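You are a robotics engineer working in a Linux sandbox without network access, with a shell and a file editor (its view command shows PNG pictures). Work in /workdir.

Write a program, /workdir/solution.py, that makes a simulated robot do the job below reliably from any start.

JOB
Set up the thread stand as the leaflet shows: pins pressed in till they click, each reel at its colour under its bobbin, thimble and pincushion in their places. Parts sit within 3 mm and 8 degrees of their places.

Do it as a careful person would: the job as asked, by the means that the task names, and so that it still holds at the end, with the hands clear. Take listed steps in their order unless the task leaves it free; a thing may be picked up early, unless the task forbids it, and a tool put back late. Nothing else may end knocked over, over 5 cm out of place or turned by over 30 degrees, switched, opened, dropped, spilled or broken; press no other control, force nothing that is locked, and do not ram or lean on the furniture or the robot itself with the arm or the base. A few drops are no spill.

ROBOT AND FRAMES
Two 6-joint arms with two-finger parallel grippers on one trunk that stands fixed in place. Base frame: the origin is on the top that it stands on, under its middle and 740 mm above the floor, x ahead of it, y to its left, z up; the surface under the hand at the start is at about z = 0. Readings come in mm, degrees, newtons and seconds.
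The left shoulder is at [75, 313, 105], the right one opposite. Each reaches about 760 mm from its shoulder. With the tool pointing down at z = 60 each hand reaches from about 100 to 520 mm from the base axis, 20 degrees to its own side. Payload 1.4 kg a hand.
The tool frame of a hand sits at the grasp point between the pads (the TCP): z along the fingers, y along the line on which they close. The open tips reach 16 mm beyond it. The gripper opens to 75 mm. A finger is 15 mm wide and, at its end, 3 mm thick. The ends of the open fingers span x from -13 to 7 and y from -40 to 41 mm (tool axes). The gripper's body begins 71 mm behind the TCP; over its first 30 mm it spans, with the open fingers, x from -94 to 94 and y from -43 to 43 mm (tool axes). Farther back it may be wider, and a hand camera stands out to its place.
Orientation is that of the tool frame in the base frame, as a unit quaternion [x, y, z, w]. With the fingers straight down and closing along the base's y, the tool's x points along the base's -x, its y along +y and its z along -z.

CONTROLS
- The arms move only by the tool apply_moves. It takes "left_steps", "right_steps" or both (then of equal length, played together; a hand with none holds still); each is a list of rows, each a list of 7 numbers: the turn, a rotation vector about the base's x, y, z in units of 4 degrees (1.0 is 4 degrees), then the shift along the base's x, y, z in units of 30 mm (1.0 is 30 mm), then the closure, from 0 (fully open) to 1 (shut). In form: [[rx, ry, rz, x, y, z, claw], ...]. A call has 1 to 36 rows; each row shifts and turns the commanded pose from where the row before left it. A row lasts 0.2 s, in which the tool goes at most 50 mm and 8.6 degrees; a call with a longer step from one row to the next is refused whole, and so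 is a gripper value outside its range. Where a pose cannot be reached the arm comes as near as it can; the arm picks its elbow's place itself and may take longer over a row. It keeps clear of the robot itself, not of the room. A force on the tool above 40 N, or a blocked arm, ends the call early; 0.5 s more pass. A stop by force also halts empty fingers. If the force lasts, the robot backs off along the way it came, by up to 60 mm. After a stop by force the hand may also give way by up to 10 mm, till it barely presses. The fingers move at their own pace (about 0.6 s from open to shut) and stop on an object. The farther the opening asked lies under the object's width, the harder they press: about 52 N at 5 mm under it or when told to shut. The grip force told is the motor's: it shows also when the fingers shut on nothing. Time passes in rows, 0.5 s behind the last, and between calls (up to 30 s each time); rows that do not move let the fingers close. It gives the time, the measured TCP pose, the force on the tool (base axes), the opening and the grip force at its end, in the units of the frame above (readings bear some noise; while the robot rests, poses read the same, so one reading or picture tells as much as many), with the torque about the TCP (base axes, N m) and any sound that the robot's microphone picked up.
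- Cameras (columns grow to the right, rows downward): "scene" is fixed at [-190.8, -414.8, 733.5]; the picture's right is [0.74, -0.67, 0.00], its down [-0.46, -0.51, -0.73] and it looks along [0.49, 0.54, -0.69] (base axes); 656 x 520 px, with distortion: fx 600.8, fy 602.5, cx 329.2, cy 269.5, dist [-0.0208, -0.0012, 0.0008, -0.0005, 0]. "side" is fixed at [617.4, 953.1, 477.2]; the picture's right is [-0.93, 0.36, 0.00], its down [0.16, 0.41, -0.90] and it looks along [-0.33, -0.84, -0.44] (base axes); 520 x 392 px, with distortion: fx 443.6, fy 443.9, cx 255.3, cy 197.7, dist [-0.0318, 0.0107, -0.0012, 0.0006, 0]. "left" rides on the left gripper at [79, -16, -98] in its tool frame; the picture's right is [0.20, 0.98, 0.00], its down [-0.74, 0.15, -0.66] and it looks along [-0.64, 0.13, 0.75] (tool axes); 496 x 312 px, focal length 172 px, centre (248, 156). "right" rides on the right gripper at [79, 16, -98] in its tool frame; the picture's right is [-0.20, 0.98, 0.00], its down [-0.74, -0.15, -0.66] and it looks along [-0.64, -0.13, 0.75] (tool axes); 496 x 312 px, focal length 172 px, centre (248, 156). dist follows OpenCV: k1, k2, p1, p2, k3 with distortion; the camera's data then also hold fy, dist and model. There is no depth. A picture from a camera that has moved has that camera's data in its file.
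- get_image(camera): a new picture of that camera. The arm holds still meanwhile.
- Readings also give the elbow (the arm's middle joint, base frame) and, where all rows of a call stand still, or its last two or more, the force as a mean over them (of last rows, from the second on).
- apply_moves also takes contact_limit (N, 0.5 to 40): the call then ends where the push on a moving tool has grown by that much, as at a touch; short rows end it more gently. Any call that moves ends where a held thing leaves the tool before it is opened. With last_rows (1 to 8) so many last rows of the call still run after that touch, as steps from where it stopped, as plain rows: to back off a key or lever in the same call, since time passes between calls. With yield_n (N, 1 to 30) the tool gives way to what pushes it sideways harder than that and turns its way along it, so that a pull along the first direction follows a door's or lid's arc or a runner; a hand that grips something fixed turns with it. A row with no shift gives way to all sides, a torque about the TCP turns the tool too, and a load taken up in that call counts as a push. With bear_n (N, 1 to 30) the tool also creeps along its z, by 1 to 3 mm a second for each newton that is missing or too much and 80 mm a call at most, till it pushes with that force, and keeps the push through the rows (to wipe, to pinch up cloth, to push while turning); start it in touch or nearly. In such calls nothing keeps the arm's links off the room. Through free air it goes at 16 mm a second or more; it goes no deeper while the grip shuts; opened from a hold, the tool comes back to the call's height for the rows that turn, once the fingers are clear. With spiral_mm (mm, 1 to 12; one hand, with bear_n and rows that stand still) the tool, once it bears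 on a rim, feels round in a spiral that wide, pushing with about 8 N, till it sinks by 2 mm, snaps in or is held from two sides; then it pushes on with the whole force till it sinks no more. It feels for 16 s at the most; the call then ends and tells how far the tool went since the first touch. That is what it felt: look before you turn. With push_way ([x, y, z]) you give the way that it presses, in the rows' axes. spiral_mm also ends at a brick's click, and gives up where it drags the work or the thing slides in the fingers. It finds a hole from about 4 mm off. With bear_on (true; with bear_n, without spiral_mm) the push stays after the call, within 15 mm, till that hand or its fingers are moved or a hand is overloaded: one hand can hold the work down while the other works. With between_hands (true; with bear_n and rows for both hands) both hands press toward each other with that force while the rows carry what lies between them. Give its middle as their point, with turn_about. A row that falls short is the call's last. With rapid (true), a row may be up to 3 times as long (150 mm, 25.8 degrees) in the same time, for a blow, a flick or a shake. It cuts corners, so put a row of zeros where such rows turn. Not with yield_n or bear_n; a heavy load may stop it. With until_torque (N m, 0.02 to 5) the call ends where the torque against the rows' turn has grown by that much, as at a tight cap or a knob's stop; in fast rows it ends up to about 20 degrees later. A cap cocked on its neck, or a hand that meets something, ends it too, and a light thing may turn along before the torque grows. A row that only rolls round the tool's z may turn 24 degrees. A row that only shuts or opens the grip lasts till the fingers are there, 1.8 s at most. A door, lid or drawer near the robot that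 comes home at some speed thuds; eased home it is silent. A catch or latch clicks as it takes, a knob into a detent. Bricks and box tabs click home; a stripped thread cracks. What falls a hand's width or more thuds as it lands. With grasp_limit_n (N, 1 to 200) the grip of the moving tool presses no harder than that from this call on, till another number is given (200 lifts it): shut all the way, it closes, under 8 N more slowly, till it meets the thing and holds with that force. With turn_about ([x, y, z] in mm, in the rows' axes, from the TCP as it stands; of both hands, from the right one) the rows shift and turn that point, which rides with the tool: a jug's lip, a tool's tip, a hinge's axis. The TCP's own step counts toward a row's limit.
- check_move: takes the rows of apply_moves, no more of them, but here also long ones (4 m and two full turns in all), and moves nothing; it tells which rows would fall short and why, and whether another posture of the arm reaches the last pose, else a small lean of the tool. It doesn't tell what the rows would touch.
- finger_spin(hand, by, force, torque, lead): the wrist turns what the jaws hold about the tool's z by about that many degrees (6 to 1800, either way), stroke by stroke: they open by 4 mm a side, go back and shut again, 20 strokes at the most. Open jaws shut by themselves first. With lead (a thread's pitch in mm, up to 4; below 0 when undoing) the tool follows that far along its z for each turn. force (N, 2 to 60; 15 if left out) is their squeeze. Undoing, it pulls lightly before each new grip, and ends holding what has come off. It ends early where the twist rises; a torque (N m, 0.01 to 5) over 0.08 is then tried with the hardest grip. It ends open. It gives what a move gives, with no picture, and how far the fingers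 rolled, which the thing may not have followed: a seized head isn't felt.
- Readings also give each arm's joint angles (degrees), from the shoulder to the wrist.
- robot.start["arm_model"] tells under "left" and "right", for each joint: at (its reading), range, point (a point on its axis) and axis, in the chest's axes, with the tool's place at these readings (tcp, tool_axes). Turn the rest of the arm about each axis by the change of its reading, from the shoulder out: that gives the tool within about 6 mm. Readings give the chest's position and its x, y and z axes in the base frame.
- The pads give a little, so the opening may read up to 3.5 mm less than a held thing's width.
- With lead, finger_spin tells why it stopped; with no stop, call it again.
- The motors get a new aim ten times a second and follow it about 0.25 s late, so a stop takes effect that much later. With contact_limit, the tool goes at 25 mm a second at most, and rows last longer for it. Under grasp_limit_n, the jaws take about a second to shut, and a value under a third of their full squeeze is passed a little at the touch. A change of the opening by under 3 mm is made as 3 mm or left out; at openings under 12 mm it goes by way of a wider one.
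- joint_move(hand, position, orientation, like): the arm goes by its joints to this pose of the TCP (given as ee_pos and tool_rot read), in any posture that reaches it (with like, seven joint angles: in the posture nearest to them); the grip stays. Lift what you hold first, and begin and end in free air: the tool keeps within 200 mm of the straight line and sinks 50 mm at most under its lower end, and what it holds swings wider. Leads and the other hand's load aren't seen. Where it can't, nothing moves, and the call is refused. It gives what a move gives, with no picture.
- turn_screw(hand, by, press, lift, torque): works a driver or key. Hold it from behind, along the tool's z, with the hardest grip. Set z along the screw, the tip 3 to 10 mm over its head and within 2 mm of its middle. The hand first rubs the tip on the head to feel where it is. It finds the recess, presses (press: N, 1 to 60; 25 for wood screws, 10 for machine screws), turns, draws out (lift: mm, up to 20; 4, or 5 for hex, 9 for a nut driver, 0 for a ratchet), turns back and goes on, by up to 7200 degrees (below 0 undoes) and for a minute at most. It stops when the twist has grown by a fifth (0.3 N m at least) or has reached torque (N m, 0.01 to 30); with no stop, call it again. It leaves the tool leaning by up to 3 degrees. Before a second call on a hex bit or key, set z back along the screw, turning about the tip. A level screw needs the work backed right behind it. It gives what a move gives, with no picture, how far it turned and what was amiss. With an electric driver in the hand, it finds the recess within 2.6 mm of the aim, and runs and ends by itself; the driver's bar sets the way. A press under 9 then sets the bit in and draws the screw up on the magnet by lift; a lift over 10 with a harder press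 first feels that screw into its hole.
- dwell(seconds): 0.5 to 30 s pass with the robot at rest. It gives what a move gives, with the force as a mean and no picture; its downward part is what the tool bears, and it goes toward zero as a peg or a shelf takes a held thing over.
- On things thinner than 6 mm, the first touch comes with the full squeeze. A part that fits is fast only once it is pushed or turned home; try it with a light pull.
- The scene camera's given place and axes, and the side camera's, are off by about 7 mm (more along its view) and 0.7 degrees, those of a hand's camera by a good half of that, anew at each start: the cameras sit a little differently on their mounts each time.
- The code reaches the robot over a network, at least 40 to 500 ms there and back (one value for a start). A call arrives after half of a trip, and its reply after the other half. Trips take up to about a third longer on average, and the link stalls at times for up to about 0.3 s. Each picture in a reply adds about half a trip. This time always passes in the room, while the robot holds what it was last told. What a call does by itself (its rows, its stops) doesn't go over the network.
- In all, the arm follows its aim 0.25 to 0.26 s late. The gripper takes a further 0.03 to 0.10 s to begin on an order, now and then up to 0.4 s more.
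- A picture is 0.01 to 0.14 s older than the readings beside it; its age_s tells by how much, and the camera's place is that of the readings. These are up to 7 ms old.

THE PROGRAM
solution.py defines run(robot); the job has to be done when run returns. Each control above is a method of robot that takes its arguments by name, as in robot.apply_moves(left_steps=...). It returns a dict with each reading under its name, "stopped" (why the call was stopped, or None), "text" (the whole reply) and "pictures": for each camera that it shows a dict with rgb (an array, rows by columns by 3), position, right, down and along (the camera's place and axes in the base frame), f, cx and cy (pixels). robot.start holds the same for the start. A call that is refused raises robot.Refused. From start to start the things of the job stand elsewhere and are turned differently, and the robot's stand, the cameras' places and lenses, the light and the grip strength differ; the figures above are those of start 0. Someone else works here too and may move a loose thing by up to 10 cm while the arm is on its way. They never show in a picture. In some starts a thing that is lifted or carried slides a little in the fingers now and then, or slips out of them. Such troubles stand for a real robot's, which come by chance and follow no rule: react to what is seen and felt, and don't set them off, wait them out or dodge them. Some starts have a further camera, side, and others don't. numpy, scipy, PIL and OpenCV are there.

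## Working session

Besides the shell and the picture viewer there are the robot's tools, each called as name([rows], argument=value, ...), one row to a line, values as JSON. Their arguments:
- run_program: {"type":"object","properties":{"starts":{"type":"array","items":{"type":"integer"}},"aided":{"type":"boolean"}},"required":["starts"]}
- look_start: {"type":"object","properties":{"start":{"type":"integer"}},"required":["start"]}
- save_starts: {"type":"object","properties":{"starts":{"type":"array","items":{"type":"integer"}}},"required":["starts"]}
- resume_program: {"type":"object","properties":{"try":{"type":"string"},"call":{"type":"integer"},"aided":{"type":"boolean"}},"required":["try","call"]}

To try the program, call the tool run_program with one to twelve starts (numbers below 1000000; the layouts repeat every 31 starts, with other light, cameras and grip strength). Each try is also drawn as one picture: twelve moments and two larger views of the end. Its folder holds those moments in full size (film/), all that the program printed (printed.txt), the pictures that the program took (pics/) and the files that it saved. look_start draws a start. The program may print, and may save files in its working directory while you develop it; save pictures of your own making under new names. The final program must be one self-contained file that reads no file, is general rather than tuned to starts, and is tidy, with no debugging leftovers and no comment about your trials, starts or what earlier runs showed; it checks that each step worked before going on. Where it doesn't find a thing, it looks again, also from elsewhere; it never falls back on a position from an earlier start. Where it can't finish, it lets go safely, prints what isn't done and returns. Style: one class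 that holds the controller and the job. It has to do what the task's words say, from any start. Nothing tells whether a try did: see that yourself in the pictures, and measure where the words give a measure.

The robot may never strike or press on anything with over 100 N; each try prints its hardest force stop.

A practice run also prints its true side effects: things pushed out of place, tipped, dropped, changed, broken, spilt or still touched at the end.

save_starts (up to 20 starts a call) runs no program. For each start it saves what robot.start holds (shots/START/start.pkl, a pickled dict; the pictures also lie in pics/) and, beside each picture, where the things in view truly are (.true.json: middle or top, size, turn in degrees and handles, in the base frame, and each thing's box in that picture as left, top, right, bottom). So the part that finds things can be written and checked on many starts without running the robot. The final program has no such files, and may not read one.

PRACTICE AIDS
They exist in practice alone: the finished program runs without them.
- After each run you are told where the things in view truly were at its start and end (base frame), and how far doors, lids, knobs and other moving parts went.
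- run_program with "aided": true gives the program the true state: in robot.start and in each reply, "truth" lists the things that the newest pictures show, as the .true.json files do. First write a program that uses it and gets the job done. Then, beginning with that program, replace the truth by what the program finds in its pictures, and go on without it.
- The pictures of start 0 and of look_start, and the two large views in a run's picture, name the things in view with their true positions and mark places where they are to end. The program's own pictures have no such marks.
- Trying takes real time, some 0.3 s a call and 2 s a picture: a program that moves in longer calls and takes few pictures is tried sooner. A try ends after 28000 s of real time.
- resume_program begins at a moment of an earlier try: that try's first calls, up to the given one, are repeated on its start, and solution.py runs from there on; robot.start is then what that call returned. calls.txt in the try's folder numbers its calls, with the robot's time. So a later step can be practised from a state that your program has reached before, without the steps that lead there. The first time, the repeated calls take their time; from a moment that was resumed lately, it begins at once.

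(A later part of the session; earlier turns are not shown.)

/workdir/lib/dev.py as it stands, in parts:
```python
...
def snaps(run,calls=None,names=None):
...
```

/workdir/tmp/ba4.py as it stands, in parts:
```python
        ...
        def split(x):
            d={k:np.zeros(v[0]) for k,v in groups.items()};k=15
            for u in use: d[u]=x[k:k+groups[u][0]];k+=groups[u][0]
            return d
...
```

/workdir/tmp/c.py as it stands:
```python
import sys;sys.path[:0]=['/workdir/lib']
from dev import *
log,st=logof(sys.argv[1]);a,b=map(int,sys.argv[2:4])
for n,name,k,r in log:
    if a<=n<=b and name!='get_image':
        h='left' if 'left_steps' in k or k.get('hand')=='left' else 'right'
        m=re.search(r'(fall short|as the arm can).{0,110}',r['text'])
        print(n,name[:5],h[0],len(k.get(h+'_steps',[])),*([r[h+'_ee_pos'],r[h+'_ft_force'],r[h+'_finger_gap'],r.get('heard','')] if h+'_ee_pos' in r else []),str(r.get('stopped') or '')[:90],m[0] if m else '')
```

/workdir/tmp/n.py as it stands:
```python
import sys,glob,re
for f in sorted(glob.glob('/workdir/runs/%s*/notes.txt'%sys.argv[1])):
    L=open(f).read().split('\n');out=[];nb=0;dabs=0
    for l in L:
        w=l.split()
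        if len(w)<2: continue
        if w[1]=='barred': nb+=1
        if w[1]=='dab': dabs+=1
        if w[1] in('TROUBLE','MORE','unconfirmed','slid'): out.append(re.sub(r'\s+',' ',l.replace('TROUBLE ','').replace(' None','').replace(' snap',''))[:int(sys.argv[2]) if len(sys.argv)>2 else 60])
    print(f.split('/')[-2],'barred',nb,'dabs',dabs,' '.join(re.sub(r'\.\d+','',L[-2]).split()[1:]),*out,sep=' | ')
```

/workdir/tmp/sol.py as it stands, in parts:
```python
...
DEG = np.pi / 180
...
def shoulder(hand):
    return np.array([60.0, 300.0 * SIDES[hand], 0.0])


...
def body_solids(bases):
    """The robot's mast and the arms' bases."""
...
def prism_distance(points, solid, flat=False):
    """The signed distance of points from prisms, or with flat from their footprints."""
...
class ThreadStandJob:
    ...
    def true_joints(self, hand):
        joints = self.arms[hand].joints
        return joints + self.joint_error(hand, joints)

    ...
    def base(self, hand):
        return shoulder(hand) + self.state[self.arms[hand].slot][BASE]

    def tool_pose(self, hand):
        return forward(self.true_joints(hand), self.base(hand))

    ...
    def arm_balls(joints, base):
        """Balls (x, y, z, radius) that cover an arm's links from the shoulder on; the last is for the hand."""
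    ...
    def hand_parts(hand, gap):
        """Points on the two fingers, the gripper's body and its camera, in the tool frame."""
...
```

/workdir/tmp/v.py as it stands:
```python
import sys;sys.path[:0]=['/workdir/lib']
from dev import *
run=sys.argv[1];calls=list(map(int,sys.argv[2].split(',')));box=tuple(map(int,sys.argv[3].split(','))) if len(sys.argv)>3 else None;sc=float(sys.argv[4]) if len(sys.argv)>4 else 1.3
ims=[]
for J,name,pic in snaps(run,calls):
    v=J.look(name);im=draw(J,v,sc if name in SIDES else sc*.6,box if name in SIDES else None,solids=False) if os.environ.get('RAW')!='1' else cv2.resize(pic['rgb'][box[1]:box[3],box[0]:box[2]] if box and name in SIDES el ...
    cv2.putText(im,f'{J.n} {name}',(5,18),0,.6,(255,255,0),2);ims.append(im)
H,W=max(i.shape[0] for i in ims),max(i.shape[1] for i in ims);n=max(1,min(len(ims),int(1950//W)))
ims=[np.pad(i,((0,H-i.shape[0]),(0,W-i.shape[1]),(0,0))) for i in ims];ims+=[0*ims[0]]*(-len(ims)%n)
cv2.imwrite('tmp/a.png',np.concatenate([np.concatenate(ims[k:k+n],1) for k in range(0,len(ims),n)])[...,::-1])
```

```bash
cd /workdir && cat src/3_vision.py
```

```text
    # ---------------------------------------------------------------- pictures

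    def view_of(self, name, picture):
        """A picture with its camera's data, white-balanced on the table."""
        view = Record(name=name, focal=np.array([picture["f"], picture.get("fy", picture["f"])]),
                      centre=np.array([picture["cx"], picture["cy"]]) - 0.5,
                      lens=np.array(picture.get("dist", np.zeros(5))), maps={},
                      told=(picture["position"], np.stack([picture[k] for k in ("right", "down", "along")], 1)),
                      joints=self.arms[name].joints if name in SIDES else None)
        self.aim(view)
        image = picture["rgb"].astype(np.float32)
        tables = self.gains.setdefault(name, [])
        if len(tables) < 7:
            colours = sample(image, project(view, grid(span(40, 460, 12), span(-600, 600, 12), [0]))[None])[0]
            colours = colours[(colours.max(1) > 90) & (colours.min(1) > 0.6 * colours.max(1))]
            tables.append(np.median(colours, 0) if len(colours) > 30 else TABLE_COLOUR)
        view.image = image * (TABLE_COLOUR / np.median(tables, 0)).astype(np.float32)
        view.size = np.array(image.shape[1::-1])
        self.mask_arms(view)
        return view

    def mask_arms(self, view):
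        """Marks the pixels that the arms cover. The camera's own fingers are kept apart."""
        view.arms, view.fingers = np.zeros(view.image.shape[:2], np.uint8), {}
        corners = unit(grid([-1, 0, 1], [-1, 0, 1], [-1, 0, 1]))
        for hand, arm in self.arms.items():
            place, tool = self.tool_pose(hand)
            parts = [project(view, place + part[::3] @ tool.T) for part in self.hand_parts(hand, arm.gap)]
            balls = self.arm_balls(self.true_joints(hand), self.base(hand))[:-1]
            if hand == view.name:
                for side in (1, -1):
                    edge = project(view, place + finger(arm.gap, side) @ tool.T)
                    view.fingers[side] = paint(np.zeros_like(view.arms), edge, margin=1)
                parts, balls = parts[2:3], balls[:5]
            for pixels in parts:
                paint(view.arms, pixels, margin=0 if hand == view.name else 5)
            for ball in balls:
                paint(view.arms, project(view, ball[:3] + corners * ball[3]), margin=3)

    def class_map(self, view, label):
        """One where a pixel belongs to a colour class, minus one elsewhere."""
        if not view.maps:
            view.maps["hsv"] = cv2.split(cv2.cvtColor(view.image / 255, cv2.COLOR_RGB2HSV))
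        if label not in view.maps:
            hue, saturation, value = view.maps["hsv"]
            blueness = (view.image[..., 2] - view.image[..., 0]) / (255 * value + 5)
            if label in HUES:
                low, high, least = HUES[label]
                inside = ((hue - low) % 360 < high - low) & (saturation > least) & (value > 0.12)
            elif label in ("white", "steel"):
                inside = (blueness > -0.105) & (saturation < 0.3) & (value > (0.5 if label == "white" else 0.2))
            elif label == "table":
                inside = (blueness < -0.09) & (saturation < 0.36) & (value > 0.3)
            elif label in ("dull", "odd"):
                inside = (np.maximum(self.class_map(view, "table"), self.class_map(view, "wood")) > 0) ^ (label == "odd")
            elif label == "dark":
                inside = (value < 0.42) & (blueness > -0.3)
            else:
                inside = value < 0.68 * cv2.blur(value, (15, 15))
            view.maps[label] = np.where(inside, 1, -1).astype(np.float32)
        return view.maps[label]

    def clear_of(self, view, thing, foot, axis, owners, solids):
        """One where nothing is expected between the camera and a thing, zero elsewhere."""
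        hidden, middle = view.arms.copy(), foot + axis * thing.height / 2
        if view.fingers:
            place, tool = view.tool
            gap, local, eye = self.arms[view.name].gap, (middle - place) @ tool, (view.place - place) @ tool
            for side, mask in view.fingers.items():
                if max(side * local[1], side * eye[1]) > gap / 2 - 1:
                    hidden |= mask
            load = self.arms[view.name].load
            if load and load is not thing:
                for _, _, pixels in self.outline(view, load, *self.pose_of(load)):
                    paint(hidden, pixels, margin=3)
        steps = span(0.02, 1.4, 0.02)
        line = view.place + steps[:, None] * (middle - view.place)
        apart = prism_distance(line[:, None], solids, flat=True)
        near = prism_distance(line[:, None], solids).min(0) < thing.height / 2 + thing.radius + 12
        inside = apart[np.searchsorted(steps, 0.995)] < 0
        ahead = (steps[apart.argmin(0)] < 0.99) & (solids[:, 7] > min(foot[2], middle[2]) + 2)
        for k in np.flatnonzero(near & np.where(inside, solids[:, 6] > middle[2], ahead)):
            if owners[k] is not thing:
                paint(hidden, project(view, prism_corners(solids[k])), margin=1)
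        return (1 - hidden).astype(np.float32)

    @staticmethod
    def outline(view, thing, foot, axis):
        """A thing's parts from the farthest to the nearest: class, points on its rings, their pixels."""
        angles = np.arange(32) * np.pi / 16
        circle = 1.003 * np.c_[np.cos(angles), np.sin(angles)] @ across(axis)
        parts = []
        for label, rings in BARE.get(thing.kind, []) * bool(axis[2] < 0.7 or thing.kind == "pin" and thing.hand) \
                + SHAPES[thing.kind]:
            points = np.concatenate([foot + axis * z + circle * radius for radius, z in rings])
            parts.append((thing.colour if label == "own" else label, points, project(view, points)))
        return parts[::1 if axis @ (view.place - foot) > thing.height / 2 else -1]

    def locate(self, view, thing, foot, axis, reach, clear):
        """Slides a thing's colour template over the picture, by up to reach pixels."""
        parts = self.outline(view, thing, foot, axis)
        pixels = np.concatenate([p for _, _, p in parts])
        if not np.isfinite(pixels).all() or np.ptp(pixels, axis=0).max() > 250:
            return Record(foot=foot, quality=0.0, visible=0.0, expected=0.0)
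        corner = np.floor(pixels.min(0)) - 4
        size = (np.ceil(pixels.max(0)) + 5 - corner).astype(int)
        canvas = np.zeros(size[::-1] * 3, np.uint8)
        for k, (_, _, outline) in enumerate(parts):
            paint(canvas, (outline - corner) * 3 + 1, k + 1)
        body = (canvas > 0).astype(np.uint8)
        ring = cv2.dilate(body, np.ones((21, 21), np.uint8)) - cv2.dilate(body, np.ones((7, 7), np.uint8))
        labels = list(dict.fromkeys(label for label, _, _ in parts if label))
        regions = [(label, 0.7 / len(labels), np.isin(canvas, [k + 1 for k, p in enumerate(parts) if p[0] == label]))
                   for label in labels] + [({"pincushion": "red", "thimble": "odd"}.get(thing.kind, labels[0]), -0.3, ring)]
        reach = int(np.ceil(reach))
        shift = np.c_[np.eye(2), reach - corner]

        def crop(image):
            return cv2.warpAffine(image, shift, tuple(map(int, size + 2 * reach)), flags=cv2.INTER_NEAREST)

        glare = thing.kind == "bobbin" and not (thing.done or thing.hand) and axis @ unit(view.place - foot) > 0.95
        clear, score, visible = crop(clear), 0, 0
        for label, weight, region in regions:
            template = cv2.resize(region.astype(np.float32), tuple(map(int, size)), interpolation=cv2.INTER_AREA)
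            template /= max(template.sum(), 1e-3)
            votes = np.maximum(*(crop(self.class_map(view, name)) for name in (label, "white" if glare else label)))
            score = score + weight * cv2.matchTemplate(votes * clear, template, cv2.TM_CCORR)
            visible = visible + abs(weight) * cv2.matchTemplate(clear, template, cv2.TM_CCORR)
        offsets = grid(*[np.arange(-reach, reach + 1)] * 2)[:, ::-1]
        quality = ((score + 0.03) / (visible + 0.06)).ravel()
        best = np.argmax((1.2 * score / (visible + 0.2)).ravel() - 0.05 * (length(offsets) / reach) ** 2)
        middle = foot + axis * thing.height / 2
        depth = (middle - view.place) @ view.axes[:, 2]
        moved = view.place + ray(view, project(view, middle) + offsets[best]) * depth - middle
        return Record(foot=foot + moved, quality=quality[best], visible=min(visible.ravel()[best], 1.0),
                      expected=visible[reach, reach])

    def contour(self, view, thing, foot, axis, clear):
        """Points on a thing's visible edges, with the edges' normals in the picture."""
        points, normals, covers = [], [], []
        for _, rings, pixels in self.outline(view, thing, foot, axis)[::-1]:
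            if not np.isfinite(pixels).all():
                continue
            hull = cv2.convexHull(pixels.astype(np.float32), returnPoints=False)[:, 0]
            loop = np.r_[hull, hull[0]]
            sides = np.diff(pixels[loop], axis=0)
            arc = np.r_[0, np.cumsum(length(sides))]
            at = np.linspace(0, arc[-1], int(np.clip(arc[-1] / 2.5, 12, 48)), endpoint=False)
            side = np.clip(np.searchsorted(arc, at, "right") - 1, 0, len(sides) - 1)
            share = (at - arc[side]) / np.maximum(length(sides[side]), 1e-6)
            edge = rings[loop[side]] + share[:, None] * (rings[loop[side + 1]] - rings[loop[side]])
            outward, where = unit(sides[:, ::-1] * [1, -1]), project(view, edge)
            keep = np.ones(len(at), bool)
            for normal, level in covers:
                keep &= (where @ normal.T - level).max(1) > 1.0
            probes = where[:, None] + outward[side][:, None] * np.array([-1.0, 0, 1.5])[:, None]
            keep &= sample(clear, probes).min(1) > 0.5
            points.append(edge[keep])
            normals.append(outward[side][keep])
            covers.append((outward, (outward * pixels[hull]).sum(1)))
        return (np.concatenate(points), np.concatenate(normals)) if points else (np.zeros((0, 3)), np.zeros((0, 2)))

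    @staticmethod
    def trace(view, pixels, normals, reach):
        """The strongest change of colour near each pixel, along its normal: its offset and its strength."""
        steps = np.arange(-reach - 1, reach + 1.01, 0.5)
        profile = sample(view.image, pixels[:, None] + normals[:, None] * steps[:, None])
        change = length(profile[:, 2:] - profile[:, :-2])
        peaks = (change[:, 1:-1] >= change[:, :-2]) & (change[:, 1:-1] >= change[:, 2:])
        best = np.argmax(peaks * np.sqrt(change[:, 1:-1]) * np.exp(-0.5 * (steps[2:-2] / reach) ** 2), 1)
        rows = np.arange(len(pixels))
        before, peak, after = (change[rows, best + k] for k in range(3))
        offset = steps[2 + best] + np.clip(0.25 * (after - before) / np.maximum(2 * peak - before - after, 1e-3),
                                           -0.25, 0.25)
        return offset, np.clip((peak - 4) / 14, 0, 1) * peaks[rows, best]

    def fit(self, view, thing, foot, axis, clear, slack, pivot):
        """Fits a thing's edges. Each row of slack is a likely shift and turn about the pivot."""
        def posed(amounts):
            twist = amounts @ slack
            return pivot + twist[:3] + spin(twist[3:]) @ (foot - pivot), spin(twist[3:]) @ axis

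        amounts = np.zeros(len(slack))
        for reach in (2.5, 1.5, 1.5):
            points, normals = self.contour(view, thing, *posed(amounts), clear)
            if len(points) < 7:
                return None
            pixels = project(view, points)
            offset, strength = self.trace(view, pixels, normals, reach)
            nudged = points + 0.01 * (slack[:, None, :3] + np.cross(slack[:, None, 3:], points - pivot))
            slope = ((project(view, nudged) - pixels) * normals).sum(-1).T / 0.01
            step, noise = np.zeros(len(slack)), 0.3 * np.sqrt(max(len(points) / 14, 1))
            for width in (reach, 0.8, 0.5, 0.5):
                weight = strength / (1 + ((offset - slope @ step) / width) ** 2) / noise ** 2
                scatter = np.linalg.inv(slope.T * weight @ slope + np.eye(len(slack)))
                step = scatter @ (slope.T * weight @ offset - amounts)
            amounts = amounts + step
        foot, axis = posed(amounts)
        lever = slack[:, :3] + np.cross(slack[:, 3:], foot + axis * thing.height / 2 - pivot)
        return Record(foot=foot, axis=axis, scatter=lever.T @ scatter @ lever, amounts=amounts,
                      support=np.mean(strength * (np.abs(offset - slope @ step) < 0.7)))

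    def measure(self, view, thing, foot, axis, reach, room):
        """Looks for a thing near an expected pose; gives how well it matched and the fit, if any."""
        clear = self.clear_of(view, thing, foot, axis, *room)
        match = self.locate(view, thing, foot, axis, reach, clear)
        if match.visible < 0.36 or match.quality < 0.45:
            return match, None
        middle = match.foot + axis * thing.height / 2
        sight = middle - view.place
        slack = np.zeros((5, 6))
        slack[:2, :3], slack[2, :3] = across(unit(sight)) * length(sight) * 4 / view.focal[0], 0.06 * sight
        slack[3:, 3:] = across(axis) * DEG if axis[2] > 0.7 else [8 * DEG * UP, DEG * np.cross(axis, UP)]
        fit = self.fit(view, thing, match.foot, axis, clear, slack, middle)
        sound = fit and fit.support > (0.8 if thing.kind == "mast" else 0.35) and abs(fit.amounts[2]) < 4
        if sound:
            fit.worth = match.quality * match.visible
        return match, fit if sound else None

    def sighting_of(self, view, thing, fit):
        play = 2.5 if thing.done and thing.kind != "pin" else 1.5 * (thing.kind == "mast")
        sighting = self.sighting(view, thing.frame, thing.foot + thing.axis * thing.height / 2,
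                                 fit.foot + fit.axis * thing.height / 2, fit.scatter + np.eye(3) * play ** 2,
                                 0.45 if thing.own else 0.25)
        sighting.thing, sighting.axis, sighting.worth = thing, fit.axis, fit.worth
        return sighting

    def reconcile(self, view, sightings, prior):
        """Corrects the filter from a prior. Where sightings disagree, the arm may be farther off than usual."""
        outcomes = []
        for unusual in (False, True)[:1 + (view.name in SIDES)]:
            self.state, self.spread = prior[0].copy(), prior[1].copy()
            if unusual:
                self.unsettle(view.name, 0.5, 4)
            kept = self.correct(view, sightings)
            outcomes.append((sum(sighting.worth for sighting in kept) - 0.5 * unusual, kept, self.state, self.spread))
            if len(kept) == len(sightings):
                break
        _, kept, self.state, self.spread = max(outcomes, key=lambda outcome: outcome[0])
        self.aim(view)
        return kept

    def see(self, view, sought=None):
        """Corrects the filter by the known things in a picture and looks for those that are missing."""
        prior, sightings, tried, absent, kept = (self.state.copy(), self.spread.copy()), [], {}, {}, []
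        self.aim(view)
        for _ in range(3):
            room, count = self.solids(), len(sightings)
            for k, thing in enumerate(self.things):
                if not thing.frame.known or thing.hand or any(s.thing is thing for s in sightings):
                    continue
                local, slope = self.predict(view, thing.frame, thing.foot + thing.axis * thing.height / 2)
                pixel = project(view, self.middle_of(thing))
                scale = view.focal[0] / max(local[2], 1)
                if not (np.abs(pixel - view.size / 2) < view.size / 2).all() or scale * thing.radius < 1.6:
                    continue
                lateral = np.c_[np.eye(2), -local[:2] / local[2]] @ slope
                doubt = 3 * np.sqrt(np.linalg.eigvalsh(lateral @ self.spread @ lateral.T)[-1]) + 2
                limit = {"hole": 14, "pin": 22, "mast": 12 * (view.name in SIDES and local[2] < 400)}.get(thing.kind, 120)
                if doubt > min(limit, 0.6 * tried.get(k, np.inf)):
                    continue
                tried[k] = doubt
                match, fit = self.measure(view, thing, *self.pose_of(thing), min(doubt * scale + 1, 70), room)
                absent[k] = match.expected > 0.36 if thing is sought else match.expected > 0.7 and match.quality < 0.3
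                if fit:
                    sightings.append(self.sighting_of(view, thing, fit))
            if len(sightings) == count:
                break
            kept = self.reconcile(view, sightings, prior)
            if 0 < sum(s.frame is self.stand for s in kept) < 3 and self.spread_of(self.stand, prior[1]) > 12:
                kept = self.reconcile(view, [s for s in kept if s.frame is not self.stand], prior)
        view.seen = [sighting.thing for sighting in kept]
        for sighting, thing in zip(kept, view.seen):
            if thing.axis[2] < 0.7 and view.name in SIDES:
                thing.axis = unit(sighting.axis * [1, 1, 0]) @ self.frame_pose(thing.frame)[1]
                thing.foot = sighting.point - thing.axis * thing.height / 2
        for k in tried:
            thing = self.things[k]
            if thing in view.seen:
                thing.sightings, thing.misses = thing.sightings + (view.name in SIDES), 0
                if thing.sightings and not thing.fallen:
                    self.widen(self.middle_of(thing), 200)
            elif absent[k] or any(s.thing is thing for s in sightings):
                thing.misses += 1
        self.discover(view)
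        view.maps.clear()

    def discover(self, view):
        """Looks all over a picture for loose things whose place is unknown or in doubt."""
        wanted = [t for t in self.parts if t.frame is t.own and not t.hand and t not in view.seen
                  and (t.misses or not t.frame.known or view.name in SIDES and not t.sightings)]
        if not wanted or not self.leaflet.known:
            return
        owners, solids = room = self.solids(wanted)
        taken, furniture = view.arms.copy(), np.zeros_like(view.arms)
        for owner, solid in zip(owners, solids):
            paint(furniture if owner is self.stand or owner is self.holder else taken,
                  project(view, prism_corners(solid)), margin=2)
        for dot in self.dots:
            paint(taken, self.outline(view, dot, *self.pose_of(dot))[0][2], margin=1)
        for mask in view.fingers.values():
            taken |= mask
        view.ground = self.class_map(view, "table") * (1 - (taken | furniture))
        for thing in wanted:
            label = thing.colour or {"pincushion": "red", "thimble": "steel"}.get(thing.kind, "brass")
            _, _, stats, centres = cv2.connectedComponentsWithStats((self.class_map(view, label) > 0).astype(np.uint8))
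            covered = taken if thing.fallen else taken | furniture
            fits = [self.identify(view, thing, centre, stat[4], room) for stat, centre in zip(stats[1:], centres[1:])
                    if stat[4] > 5 and not covered[int(centre[1]), int(centre[0])]]
            best = max(filter(None, fits), key=lambda fit: fit.score, default=None)
            if best:
                self.leave_loose(thing, best.rest, best.axis, 40)
                self.correct(view, [self.sighting_of(view, thing, best)])
                thing.sightings = 0
                view.seen.append(thing)
                for _, _, pixels in self.outline(view, thing, *self.pose_of(thing)):
                    paint(taken, pixels, margin=2)

    def resting(self, view, thing, pixel, axis):
        """The foot of a thing that rests on the table or the furniture with its middle at a pixel."""
        owners, solids = self.solids(self.parts)
        tops = solids[[owner is self.stand or owner is self.holder for owner in owners]]
        half = axis * thing.height / 2
        for floor in [*np.sort(tops[:, 7])[::-1] * thing.fallen, 0]:
            middle = at_height(view, pixel, floor - self.floor_under(thing, -half, axis))
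            if (prism_distance(middle, tops, flat=True)[tops[:, 7] == floor] < 0).any():
                break
        return middle - half

    def identify(self, view, thing, pixel, area, room):
        """The best fit of a thing to a patch of its colour, or None. One that has fallen may lie any way."""
        foot = self.resting(view, thing, pixel, UP)
        scale = view.focal[0] / max((foot - view.place) @ view.axes[:, 2], 1)
        size = scale ** 2 * thing.radius * np.hypot(2 * thing.height, np.pi * thing.radius)
        around = sample(view.ground, project(view, foot + turn(2, YAWS)[:, :, 0] * (thing.radius + 22))[None])
        if not (foot[0] > -130 and min(length(foot - shoulder(hand)) for hand in SIDES) < 700
                and scale * thing.radius > 2 and 0.08 < area / size < 1.8
                and (foot[2] > 1 or (around > 0).sum() > 5 + 2 * (around < 0).sum())):
            return None
        headings = np.arange(0, 180 if thing.kind in ALIKE else 360, 10 if thing.kind == "pin" else 20) * DEG
        best, reach = None, scale * max(thing.radius, thing.height / 3) + 2
        for axis in [UP, *turn(2, headings)[:, :, 0]][:None if thing.fallen else 1]:
            match, fit = self.measure(view, thing, self.resting(view, thing, pixel, axis), axis, reach, room)
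            if fit and match.quality > 0.6 and match.visible > 0.7 and fit.support > 0.5 and abs(fit.amounts[2]) < 2.5:
                fit.score, fit.axis = match.quality + fit.support, UP if axis[2] else unit(fit.axis * [1, 1, 0])
                fit.rest = self.resting(view, thing, project(view, fit.foot + fit.axis * thing.height / 2), fit.axis)
                best = fit if not best or fit.score > best.score else best
        rivals = [t for t in self.parts if best and t is not thing and t.kind not in ("pin", "thimble")
                  and (t.colour or "red") == (thing.colour or thing.kind == "pincushion" and "red")]
        for rival in rivals:
            other = self.locate(view, rival, self.resting(view, rival, pixel, UP), UP, scale * rival.height / 2,
                                1 - view.arms.astype(np.float32))
            if other.quality > best.score - best.support:
                return None
        return best

    def search(self, views, pattern, low, high, yaws):
        """The pose (x, y, yaw) at which a pattern of (class, weight, points) matches the views best."""
        cell, origin = 3.0, np.array(low) - 330.0
        xs, ys = (np.arange(a, b + 350, 5 * cell) + 2 * cell for a, b in zip(origin, high))
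        shape = 5 * len(xs), 5 * len(ys)
        layers = [(np.zeros(shape, np.float32), np.array(points, float)[:, :2]) for _, _, points in pattern]
        for view in views:
            for (layer, _), (label, weight, points) in zip(layers, pattern):
                votes = self.class_map(view, label) * view.clear
                if label not in ("wood", "dark", "table"):
                    votes = cv2.dilate(np.maximum(votes, 0), np.ones((3, 3)))
                pixels = project(view, grid(xs, ys, [points[0][2]])).reshape(len(xs), len(ys), 2)
                layer += sample(votes, cv2.resize(pixels.astype(np.float32), shape[::-1])) * weight / len(points)
            view.maps.clear()

        def scores(places, yaw, blurred):
            total = 0
            for layer, (_, points) in zip(blurred, layers):
                index = np.round((places[:, None] + points @ turn(2, yaw)[:2, :2].T - origin) / cell).astype(int)
                total = total + layer[index[..., 0], index[..., 1]].sum(1)
            return total

        def best_of(places, angles, blurred):
            table = np.array([scores(places, yaw, blurred) for yaw in angles])
            return sorted(((row.max(), *places[row.argmax()], yaw) for row, yaw in zip(table, angles)), reverse=True)

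        rough = best_of(grid(span(low[0], high[0], 12), span(low[1], high[1], 12)), yaws,
                        [cv2.blur(layer, (5, 5)) for layer, _ in layers])
        sharp = [cv2.blur(layer, (2, 2)) for layer, _ in layers]
        _, *pose = max(best_of(grid(x + span(-12, 12, 2), y + span(-12, 12, 2)), yaw + span(-4, 4, 1) * DEG,
                                   sharp)[0] for _, x, y, yaw in rough[:10])
        return np.array(pose)

    def find_furniture(self, views, frames):
        """Finds the leaflet, the stand or the pins' holder by their colours and shapes."""
        def patch(label, weight, aside, heights):
            return [(label, weight / len(heights),
                     grid([b * np.sin(LEAFLET_LEAN)], -span(*aside, 25), [round(b * np.cos(LEAFLET_LEAN))]))
                    for b in heights]

        def border(half_x, half_y, z):
            return np.r_[grid(span(-half_x, half_x, 25), [-half_y, half_y], [z]),
                         grid([-half_x, half_x], span(-half_y, half_y, 25), [z])]

        for frame in frames:
            owners, solids = self.solids()
            for view in views:
                self.aim(view)
                hidden = view.arms.copy()
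                for mask in view.fingers.values():
                    hidden |= mask
                for owner, solid in zip(owners, solids):
                    if owner is None or owner is self.stand and frame is not owner:
                        paint(hidden, project(view, prism_corners(solid)), margin=3)
                view.clear = 1 - hidden
            if frame is self.stand:
                pattern = [("wood", 1, border(129, 67, 4)), ("wood", 1, border(129, 67, 24)),
                           ("wood", 1, border(129, 30, 48) + [0, 37, 0]), ("wood", -0.7, border(165, 105, 24))]
                pattern += [(c, 0.25, [dot // 1]) for c, dot in zip(COLOURS, DOTS)]
                pose = self.search(views, pattern, (100, -420), (560, 420), np.arange(0, 360, 5) * DEG)
                self.set_frame(frame, pose, [20, 20, 4 * DEG])
            elif frame is self.holder:
                pins = [pin.foot for pin in self.pins if pin.frame is frame and not pin.hand]
                pattern = [("dark", 1, border(70, 40, 20)), ("dark", 1, border(70, 40, 4)),
                           ("dark", -1, border(100, 70, 20))]
                pattern += [("brass", len(pins) / 9, np.array(pins) * [1, 1, 0] + UP * z) for z in (24, 48, 72) if pins]
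                pose = self.search(views, pattern, (60, -650), (680, 450), np.arange(0, 360, 5) * DEG)
                spread = 4 if any(view.name in SIDES for view in views) else 20
                self.set_frame(frame, pose, [spread, spread, 2.5 * DEG])
            else:
                pattern = (patch("wood", 2, (62, 188), (34, 64, 95)) + patch("wood", 1, (-65, 15), (34, 64))
                           + patch("wood", 0.4, (-175, -135), (190,)) + patch("wood", -1, (-90, 200), (10, 125))
                           + patch("table", -1, (-195, 195), (10, 125, 285)))
                pose = self.search(views, pattern, (280, -480), (780, 480), np.arange(-80, 81, 4) * DEG)
                self.set_frame(frame, pose, [10, 10, 3 * DEG])
            self.widen(self.frame_pose(frame)[0], 200)

    def calibrate_camera(self, view):
        """Finds where a hand's camera sits on its mount from the tips of the open fingers."""
        arm, grey = self.arms[view.name], view.image.mean(-1)
        place, tool = view.tool
        sightings = []
        for side in (-1, 1):
            nominal = tip = np.array([7, side * (arm.gap / 2 + 1.45), 16.0])
            for half in (16, 7, 7):
                z, y = np.mgrid[half:-half - 0.01:-0.25, -half:half + 0.01:0.25]
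                patch = sample(grey, project(view, place + (tip + np.stack([0 * y, y, z], -1)) @ tool.T))
                ground, black = np.percentile(patch, [70, 2])
                cover = np.clip((ground - patch) / max(ground - black, 1), 0, 1)
                _, blobs = cv2.connectedComponents((cover > 0.5).astype(np.uint8))
                own = blobs == 1 + np.argmax(np.bincount(blobs[-1], minlength=2)[1:])
                own = cv2.dilate(own.astype(np.uint8), np.ones((9, 9), np.uint8))
                width = np.clip((cover - 0.15) / 0.7, 0, 1) * own
                row = np.argmax(width.sum(1) > 4.8)
                if row == 0 or ground < 100:
                    return
                end = np.interp(4.8, width.sum(1)[row - 1:row + 1], z[row - 1:row + 1, 0])
                tip = tip + [0, np.average(y, weights=width * (z > end - 3)), end]
            if np.std(patch[own == 0]) > 14:
                return
            seen = place + tool @ tip
            sightings.append(self.sighting(view, None, nominal, seen, np.outer(*[seen - view.place] * 2), 0.4))
        arm.tips_seen += len(self.correct(view, sightings)) == 2
```

```bash
cd /workdir && python tmp/n.py 027 70 | cut -c1-700; grep -n "plan purple bobbin" runs/027_start100/notes.txt | head -3; cat lib/dev.py | head -60
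```

```text
027_start100 | barred | 864 | dabs | 16 | real 2006 cpu 889 MB 230 | #547 the fingers do not get to it stopped in row 4 (right hand): the a | #567 the right arm finds no clear way | #585 the right arm finds no clear way | #603 the right arm finds no clear way | #621 the right arm finds no clear way | #639 the right arm finds no clear way | #645 the right arm finds no clear way | #651 the right arm finds no clear way | #657 the right arm finds no clear way | #663 the right arm finds no clear way | #669 the right arm finds no clear way | #675 the right arm finds no clear way | #693 the right arm finds no clear way | #711 the right arm finds no clear way | #729 the right arm finds no clear way 
027_start94 | barred | 0 | dabs | 23 | real 813 cpu 105 MB 230
027_start95 | barred | 46 | dabs | 16 | real 763 cpu 172 MB 221 | #465 the right arm finds no clear way | #471 the right arm finds no clear way | #477 the right arm finds no clear way | #483 the right arm finds no clear way | #487 the right arm finds no clear way | #491 the right arm finds no clear way | #495 the right arm finds no clear way | #500 the right arm finds no clear way | #505 the right arm finds no clear way
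027_start96 | barred | 2 | dabs | 20 | real 748 cpu 102 MB 234 | #580 it has been moved
027_start97 | barred | 16 | dabs | 14 | real 637 cpu 89 MB 230 | #324 the left arm fell short  | #515 the right arm finds no clear way | #516 the right arm finds no clear way | #517 the right arm finds no clear way | #518 the right arm finds no clear way | #519 the right arm finds no clear way | #520 the right arm finds no clear way | #521 the right arm finds no clear way | #527 the right arm finds no clear way | #528 the right arm finds no clear way
027_start99 | barred | 0 | dabs | 24 | real 886 cpu 108 MB 227 | #664 slid [-0.83 0. 21.66] [-0.17 0. -0.98] [-2.97 0.69 21.62] [-0.21 
220:#528 plan purple bobbin 0.91 right [-0.34  0.04 -0.94] [0. 0. 1.] 37 [ -0.47 -92.35   0.  ] [0. 0. 1.]
import sys,glob,pickle,json,time,os
sys.path[:0]=['/workdir/lib','/workdir/tmp']
def source(): return ''.join(open(f).read() for f in sorted(glob.glob('/workdir/src/[0-9]*.py')))
if not os.path.exists('/workdir/tmp/sol.py') or open('/workdir/tmp/sol.py').read()!=source(): open('/workdir/tmp/sol%d'%os.getpid(),'w').write(source());os.replace('/workdir/tmp/sol%d'%os.getpid(),'/workdir/tmp/sol.py')
from sol import *
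from cam import show
from tr import truth
np.set_printoptions(precision=2,suppress=True,linewidth=170)
def poly(im,px,s,col,o=(0,0)):
    px=px[np.isfinite(px[:,0])]
    if len(px)>2: cv2.polylines(im,[np.round(cv2.convexHull(((px-o+.5)*s-.5).astype(np.float32))*16).astype(np.int32)],True,col,1,cv2.LINE_AA,4)
def draw(J,v,s=1,box=None,solids=True):
    im=np.clip(v.image,0,255).astype(np.uint8);m=v.arms.copy()
    for f in v.fingers.values(): m|=f
    o=np.array(box[:2] if box else (0,0))
    if box: im=im[box[1]:box[3],box[0]:box[2]];m=m[box[1]:box[3],box[0]:box[2]]
    im=cv2.resize(im,None,fx=s,fy=s,interpolation=cv2.INTER_CUBIC);m=cv2.resize(m,im.shape[1::-1],interpolation=cv2.INTER_NEAREST)
    cv2.drawContours(im,cv2.findContours(m,cv2.RETR_LIST,cv2.CHAIN_APPROX_NONE)[0],-1,(255,128,0),1)
    if solids:
      for ow,so in zip(*J.solids(J.parts)): poly(im,project(v,prism_corners(so)),s,(0,200,255),o)
    for t in J.things:
        if t.frame.known or t.hand:
            seen=any(t is u for u in getattr(v,'seen',[]))
            for _,_,px in J.outline(v,t,*J.pose_of(t)): poly(im,px,s,(0,255,0) if seen else (255,0,255) if t.hand else (255,0,0),o)
    return im
def tname(t): return {'reel':f'{t.colour} cotton reel','bobbin':f'{t.colour} wound bobbin','pincushion':'red pincushion','thimble':'steel thimble'}.get(t.kind)
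def rundir(n): return '/workdir/runs/'+(n if 'start' in n else n.replace('_','_start'))
def snaps(run,calls=None,names=None):
    d=rundir(run)
    files=sorted([f for f in glob.glob(d+'/pics/*.png') if not os.path.basename(f).startswith('000_')],key=lambda f:int(os.path.basename(f).split('_')[0]))
    gi=[int(l.split()[0]) for l in open(d+'/calls.txt') if 'get_image' in l];fmap=dict(zip(gi[::-1],files[::-1]))
    with open(d+'/snaps.pkl','rb') as f:
        while True:
            try: n,name,pic,st,tr=pickle.load(f)
            except Exception: return
            if calls is not None and n not in calls or names and name not in names: continue
            fn=fmap.get(n,'') if n else f'{d}/pics/000_{name}.png'
            if not os.path.exists(fn): continue
            pic['rgb']=cv2.imread(fn)[...,::-1].copy()
            J=ThreadStandJob.__new__(ThreadStandJob);J.__dict__=st;J.n=n;J.truth=tr
            J.robot=Record(get_image=lambda camera,p=pic:{'pictures':{camera:p}},n=n)
            yield J,name,pic
def logof(run): return pickle.load(open(rundir(run)+'/log.pkl','rb'))
```

```bash
cd /workdir && python tmp/c.py 027_100 520 572 | cut -c1-260; sed -n 215,240p runs/027_start100/notes.txt | cut -c1-200; cat tmp/g15.py
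```

```text
521 check l 24  
522 apply l 36 [173.6, 454.0, 210.8] [0.5, 1.4, 1.1] 32.2   
523 apply l 12 [104.7, 442.2, 200.8] [0.6, 1.0, 1.5] 32.2   
524 apply r 3 [195.8, -301.5, 195.8] [0.0, 0.0, -0.3] 36.8   
525 check r 32  
526 apply r 36 [238.7, -99.2, 140.9] [0.6, 1.1, 0.2] 36.8   
527 apply r 36 [28.0, -111.1, 66.2] [0.2, 0.6, 0.0] 36.8   
528 apply r 1 [25.1, -110.8, 65.4] [0.9, -0.3, -0.2] 36.8   
530 apply r 7 [25.8, -98.7, 35.1] [0.1, -0.8, 1.5] 36.8   
531 apply r 2 [27.3, -100.1, 34.8] [1.3, -1.8, 0.3] 36.8   
532 apply r 2 [26.7, -99.7, 33.9] [1.6, 0.7, 0.8] 36.8   
533 apply r 2 [27.1, -99.9, 33.4] [1.3, -0.7, 1.6] 36.8   
534 apply r 2 [27.7, -101.2, 33.7] [3.4, -0.8, 1.6] 36.8   
535 apply r 2 [27.0, -100.9, 33.1] [3.8, 1.3, 1.3] 36.8   
536 apply r 2 [27.3, -101.4, 31.7] [3.4, -1.2, 1.8] 36.8   
538 apply r 3 [27.3, -100.9, 32.1] [3.5, -0.8, 2.1] 36.8   
539 apply r 2 [27.7, -103.1, 32.1] [3.4, -0.3, 0.4] 36.8   
540 apply r 2 [27.2, -101.5, 33.1] [5.1, 1.3, 1.8] 36.8   
541 apply r 2 [27.8, -102.8, 31.3] [3.8, -0.7, 2.4] 36.8   
542 apply r 2 [27.9, -104.3, 32.0] [4.8, -1.2, 2.6] 36.8   
543 apply r 2 [27.3, -104.0, 33.6] [6.2, 1.3, 2.6] 36.8   
544 apply r 2 [24.5, -97.1, 33.4] [0.5, 0.6, -0.5] 36.8  stopped in row 2 (right hand): the arm was blocked (forearm on the robot's body); the comm 
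546 apply r 4 [26.6, -95.4, 33.7] [1.7, 0.2, 0.0] 36.8  stopped in row 4 (right hand): the arm was blocked (forearm on the robot's body); the comm 
548 joint r 0 [28.1, -100.0, 32.5] [5.1, -0.5, 2.6] 36.8   
549 apply r 11 [40.7, -150.0, 60.7] [-0.8, 0.8, 0.2] 36.8   
550 check r 29  fall short: row 1, 2, 3, 4, 16, 17, 18, 19, 20, 21, 22, 23, 24, 25, 26, 27, 28, 29 (row 1: the arm would meet the robot'
551 check r 29  fall short: row 1, 2, 19, 20, 21, 22, 23, 24, 25, 26, 27, 28, 29 (row 1: the arm would meet the robot's body; short by 1
552 check r 29  fall short: row 1, 2, 19, 20, 21, 22, 23, 24, 25, 26, 27, 28, 29 (row 1: the arm would meet the robot's body; short by 1
553 check r 29  fall short: row 1, 2, 19, 20, 21, 22, 23, 24, 25, 26, 27, 28, 29 (row 1: the arm would meet the robot's body; short by 1
554 check r 36  fall short: row 1, 2, 23, 24, 25, 26, 27, 28, 29, 30, 31, 32, 33, 34, 35, 36 (row 1: the arm would meet the robot's body
555 check r 29  fall short: row 1, 2, 19, 20, 21, 22, 23, 24, 25, 26, 27, 28, 29 (row 1: the arm would meet the robot's body; short by 1
556 check r 31  fall short: row 2, 3, 19, 20, 21, 22, 23, 24, 25, 26, 27, 28, 29, 30, 31 (row 2: the arm would meet the robot's body; sh
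557 check r 35  fall short: row 1, 22, 23, 24, 25, 26, 27, 28, 29, 30, 31, 32, 33, 34, 35 (row 1: the arm would meet the robot's body; s
558 check r 36  fall short: row 1, 2, 22, 23, 24, 25, 26, 27, 28, 29, 30, 31, 32, 33, 34, 35, 36 (row 1: the arm would meet the robot's 
559 check r 31  fall short: row 2, 3, 19, 20, 21, 22, 23, 24, 25, 26, 27, 28, 29, 30, 31 (row 2: the arm would meet the robot's body; sh
560 check r 31  fall short: row 2, 3, 19, 20, 21, 22, 23, 24, 25, 26, 27, 28, 29, 30, 31 (row 2: the arm would meet the robot's body; sh
561 check r 31  fall short: row 2, 3, 19, 20, 21, 22, 23, 24, 25, 26, 27, 28, 29, 30, 31 (row 2: the arm would meet the robot's body; sh
562 check r 32  fall short: row 1, 2, 3, 4, 5, 6, 7, 8, 9, 10, 11, 12, 13, 14, 15, 16, 17, 18, 19, 20, 21, 22, 23, 24, 25, 26, 27, 28, 2
563 check r 30  fall short: row 1, 2, 3, 4, 5, 6, 7, 8, 9, 10, 11, 12, 13, 14, 15, 16, 17, 18, 19, 20, 21, 22, 23, 24, 25, 26, 27, 28, 2
564 check r 32  fall short: row 2, 3, 4, 5, 6, 7, 8, 9 (row 2: the arm would meet the robot's body; short by 21.0 mm and 7.0 degrees; an
565 check r 32  fall short: row 1, 2, 3, 4, 5, 6, 7, 8, 9, 10, 11, 12, 13, 14, 15, 16, 17, 18, 19, 20, 21, 22, 23, 24, 25, 26, 27, 28, 2
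566 check r 32  fall short: row 2, 3, 4, 5, 6 (row 2: the arm would meet the robot's body; short by 20.0 mm and 7.0 degrees; another pos
567 check r 32  fall short: row 1, 2, 3, 4, 5, 6, 7, 8, 9, 10, 11, 12, 13, 14, 15, 16, 17, 18, 19, 20, 21, 22, 23, 24, 25, 26, 27, 28, 2
568 check r 33  fall short: row 1, 2, 3, 4, 5, 6, 7, 8, 9, 22, 23, 24, 25, 26, 27, 28, 29, 30, 31, 32, 33 (row 1: the arm would meet the
569 check r 35  fall short: row 1, 2, 27, 28, 29, 30, 31, 32, 33, 34 (row 1: the arm would meet the robot's body; short by 24.0 mm and 7
570 check r 35  fall short: row 1, 2, 27, 28, 29, 30, 31, 32, 33, 34 (row 1: the arm would meet the robot's body; short by 4.0 mm and 1.
571 check r 29  fall short: row 1, 2, 19, 20, 21, 22, 23, 24, 25, 26, 27, 28, 29 (row 1: the arm would meet the robot's body; short by 1
572 check r 29  fall short: row 1, 2, 19, 20, 21, 22, 23, 24, 25, 26, 27, 28, 29 (row 1: the arm would meet the robot's body; short by 1
#515 hover [0. 0. 0.] [ 0.09 -0.1  24.57] [ 0.36  0.11 57.29] 6
#516 dab [-0.07  0.08 14.63] [1.9, -1.0, 1.3]
#517 down [ 0.34 -0.31 -0.45] [1.2, -1.7, 2.6]
#517 seated [ 0.34 -0.31 -0.45] [-0.77  0.58 -0.26] 174.81
#520 placed blue bobbin True 0
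#528 plan purple bobbin 0.91 right [-0.34  0.04 -0.94] [0. 0. 1.] 37 [ -0.47 -92.35   0.  ] [0. 0. 1.]
#537 take 15.50 0 [-0.9  -9.79 -3.18]
#545 take 15.50 0 [  0.76 -10.26  -2.52]
#547 take 15.50 0 [ -1.07 -12.15  -2.86]
#547 TROUBLE the fingers do not get to it stopped in row 4 (right hand): the arm was blocked (forearm on the robot's body); the commanded pose is now the measured one snap
#550 barred right 0 29 (row 1: the arm would meet the robot's body; short by 21.0 mm and 6.0 degrees; a
#551 barred right 0 29 (row 1: the arm would meet the robot's body; short by 16.0 mm and 5.0 degrees; a
#552 barred right 0 29 (row 1: the arm would meet the robot's body; short by 16.0 mm and 5.0 degrees; a
#553 barred right 0 29 (row 1: the arm would meet the robot's body; short by 16.0 mm and 5.0 degrees; a
#554 barred right 0 36 (row 1: the arm would meet the robot's body; short by 4.0 mm and 1.0 degrees; an
#555 barred right 0 29 (row 1: the arm would meet the robot's body; short by 16.0 mm and 5.0 degrees; a
#556 barred right 1 31 (row 2: the arm would meet the robot's body; short by 13.0 mm and 6.0 degrees; a
#557 barred right 0 35 (row 1: the arm would meet the robot's body; short by 25.0 mm and 7.0 degrees; a
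#558 barred right 0 36 (row 1: the arm would meet the robot's body; short by 4.0 mm and 1.0 degrees; an
#559 barred right 1 31 (row 2: the arm would meet the robot's body; short by 13.0 mm and 6.0 degrees; a
#560 barred right 1 31 (row 2: the arm would meet the robot's body; short by 13.0 mm and 6.0 degrees; a
#561 barred right 1 31 (row 2: the arm would meet the robot's body; short by 13.0 mm and 6.0 degrees; a
#562 barred right 0 32 (row 1: the arm would meet the robot's body; short by 5.0 mm and 2.0 degrees; an
#563 barred right 0 30 (row 1: the arm would meet the robot's body; short by 28.0 mm and 9.0 degrees; a
#564 barred right 1 32 (row 2: the arm would meet the robot's body; short by 21.0 mm and 7.0 degrees; a
#565 barred right 0 32 (row 1: the arm would meet the robot's body; short by 5.0 mm and 2.0 degrees; an
import sys,re;sys.path[:0]=['/workdir/lib','/workdir/tmp']
from dev import *
def rowsof(run):
    log,st=logof(run);cmd={};gaps={};out=[]
    for n,name,k,r in log:
        if name=='joint_move': cmd[k['hand']]=[np.array(k['position']),Rotation.from_quat(k['orientation']).as_matrix()]
        for h in SIDES:
            rows=k.get(h+'_steps')
            if rows is not None:
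                p,R=cmd[h];poses=[(p,R)]
                for row in np.array(rows): p=p+row[3:6]*30;R=spin(row[:3]*4*DEG)@R;poses.append((p,R))
                m=re.search(r'(?:fall short|as the arm can): rows? ([\d, ]+)',r['text'])
                if name=='apply_moves': cmd[h]=[p,R] if not m and not r.get('stopped') else [p*np.nan,R]
                if name=='check_move' and np.isfinite(p).all():
                    out.append((n,h,gaps[h],poses,[int(a) for a in m[1].replace(',',' ').split()] if m else [],r['text'],far))
        for h in SIDES:
            if h+'_finger_gap' in r: gaps[h]=r[h+'_finger_gap'];far={a:ThreadStandJob.read_joints(a,r) for a in SIDES}
    return out
def pairs(hand,place,tool,gap,far):
    q=inverse(place-shoulder(hand),tool);P=[place+p@tool.T for p in ThreadStandJob.hand_parts(hand,gap)];B=ThreadStandJob.arm_balls(q,shoulder(hand))
    P=[np.r_[P[0],P[1]],P[2],P[3]];o=other_than(hand);F=ThreadStandJob.arm_balls(far[o],shoulder(o))
    so=body_solids([shoulder(hand),shoulder(o)]);out={}
    groups={'mast':so[:-4],'base':np.r_[so[-4:-2],skirts([shoulder(hand)])],'obase':np.r_[so[-2:],skirts([shoulder(o)])]}
    for pn,p in zip(('fing','body','cam'),P):
        for sn,s in groups.items(): out[pn,sn]=prism_distance(p[:,None],s).min()
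        out[pn,'upper']=(length(p[:,None]-B[:7,:3])-B[:7,3]).min();out[pn,'other']=(length(p[:,None]-F[:-1,:3])-F[:-1,3]).min()
    for pn,b in (('fore',B[7:12]),('wrist',B[12:15])):
        for sn,s in groups.items(): out[pn,sn]=(prism_distance(b[:,None,:3],s)-b[:,3:]).min()
        out[pn,'other']=(length(b[:,None,:3]-F[:-1,:3])-F[:-1,3]-b[:,3:]).min()
    out['wrist','upper']=(length(B[11:15,None,:3]-B[:4,:3])-B[:4,3]-B[11:15,3:]).min()
    return q,out
if __name__=='__main__':
  for run in sys.argv[1:]:
    print(run);seen=set()
    for n,h,gap,poses,bad,text,far in rowsof(run):
        if not bad: continue
        i=bad[0];d=float(re.search(r'short by ([\d.]+)',text)[1]);key=(h,*(poses[-1][1][:,2]*8).round(),*(poses[-1][1][:,0]*4).round())
        if key in seen: continue
        seen.add(key)
        if len(seen)>22: break
        stop=poses[i][0]-unit(poses[i][0]-poses[i-1][0])*d;q,o=pairs(h,stop,poses[i][1],gap,far)
        print(' ',n,h[0],int(gap),len(poses)-1-i,len(bad),'%2d'%d,stop.round(),(q/DEG).round().astype(int).tolist(),' '.join('%s/%s:%d'%(*k,v) for k,v in sorted(o.items(),key=lambda a:a[1])[:3]))
```

```bash
cd /workdir && cat > tmp/b1.py <<'E'
import sys;sys.path[:0]=['/workdir/lib','/workdir/tmp']
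from dev import *
from g15 import pairs
run=sys.argv[1];h=sys.argv[2]
for J,name,pic in snaps(run,list(map(int,sys.argv[3].split(',')))):
    q=J.true_joints(h);print(J.n,name,'true',q/DEG,'motor',J.arms[h].joints/DEG,'base',J.base(h))
    B=J.arm_balls(q,J.base(h));so=body_solids([J.base('left'),J.base('right')])[:-4]
    print(' true  ',(prism_distance(B[:,None,:3],so).min(1)-B[:,3]).round())
    print(B[7:].round())
    B=J.arm_balls(J.arms[h].joints,shoulder(h));print(' motor ',(prism_distance(B[:,None,:3],so).min(1)-B[:,3]).round())
    p,t=J.tool_pose(h);print(' tcp',p,[prism_distance((p+a@t.T)[:,None],so).min().round() for a in J.hand_parts(h,37)])
E
python tmp/b1.py 027_100 right 529,537,545; ls runs/027_start100 runs/027_start100/film | head -40
```

```text
529 right true [ 95.9  -14.67  39.35 -30.29  20.1   75.21] motor [ 96.67 -14.73  39.86 -26.45  18.33  71.55] base [  42.58 -301.64    3.69]
 true   [194. 225. 256. 271. 284. 283. 283. 254. 206. 158. 112.  69.  70.  52.  45. -40.]
[[  42. -299.  355.   48.]
 [  37. -250.  345.   48.]
 [  32. -200.  335.   48.]
 [  27. -151.  326.   48.]
 [  22. -102.  316.   48.]
 [  35.  -97.  279.   44.]
 [  21.  -95.  242.   44.]
 [   5.  -92.  199.   34.]
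 [   4.  -92.  130.  105.]]
 motor  [195. 225. 256. 275. 288. 288. 287. 259. 211. 164. 120.  78.  80.  64.  58. -27.]
 tcp [  3.56 -90.96  71.63] [np.float64(60.0), np.float64(20.0), np.float64(14.0), np.float64(107.0)]
537 right true [ 96.24 -12.03  45.62 -40.89  18.73  73.38] motor [ 96.91 -12.1   45.77 -37.03  16.81  69.81] base [  43.09 -302.16    4.38]
 true   [195. 224. 253. 266. 277. 275. 272. 245. 197. 151. 105.  60.  60.  44.  39. -53.]
[[  42. -290.  350.   48.]
 [  37. -243.  333.   48.]
 [  31. -195.  316.   48.]
 [  26. -148.  299.   48.]
 [  21. -101.  282.   48.]
 [  33.  -95.  245.   44.]
 [  20.  -92.  208.   44.]
 [   5.  -88.  165.   34.]
 [   5.  -86.   96.  105.]]
 motor  [195. 224. 252. 269. 281. 279. 277. 249. 202. 157. 111.  68.  68.  53.  48. -42.]
 tcp [  5.72 -84.03  37.4 ] [np.float64(50.0), np.float64(7.0), np.float64(8.0), np.float64(88.0)]
545 right true [ 96.15 -12.44  45.47 -42.22  19.87  71.91] motor [ 96.59 -12.54  45.76 -38.22  17.83  68.3 ] base [  42.66 -302.31    4.67]
 true   [195. 225. 254. 267. 278. 276. 274. 247. 199. 152. 107.  62.  61.  43.  36. -57.]
[[  42. -292.  351.   48.]
 [  36. -244.  334.   48.]
 [  31. -197.  318.   48.]
 [  26. -150.  301.   48.]
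 [  21. -102.  284.   48.]
 [  34.  -95.  247.   44.]
 [  20.  -90.  211.   44.]
 [   3.  -85.  168.   34.]
 [   2.  -82.   99.  105.]]
 motor  [195. 224. 253. 270. 282. 280. 279. 251. 204. 159. 113.  70.  70.  53.  47. -44.]
 tcp [  1.3  -78.63  40.63] [np.float64(45.0), np.float64(3.0), np.float64(5.0), np.float64(86.0)]
runs/027_start100:
calls.txt
film
film.png
log.pkl
notes.txt
pics
printed.txt
snaps.pkl
solution.py

runs/027_start100/film:
00_0s.png
01_50s.png
02_111s.png
03_155s.png
04_249s.png
05_398s.png
06_620s.png
07_818s.png
08_1011s.png
09_1185s.png
10_1461s.png
11_1759s.png
```

```bash
cd /workdir && python tmp/v.py 027_100 529,537,545,547 0,0,496,312 1.9; ls runs/027_start100/pics | tail -3
```

```text
594_right.png
596_right.json
596_right.png
```

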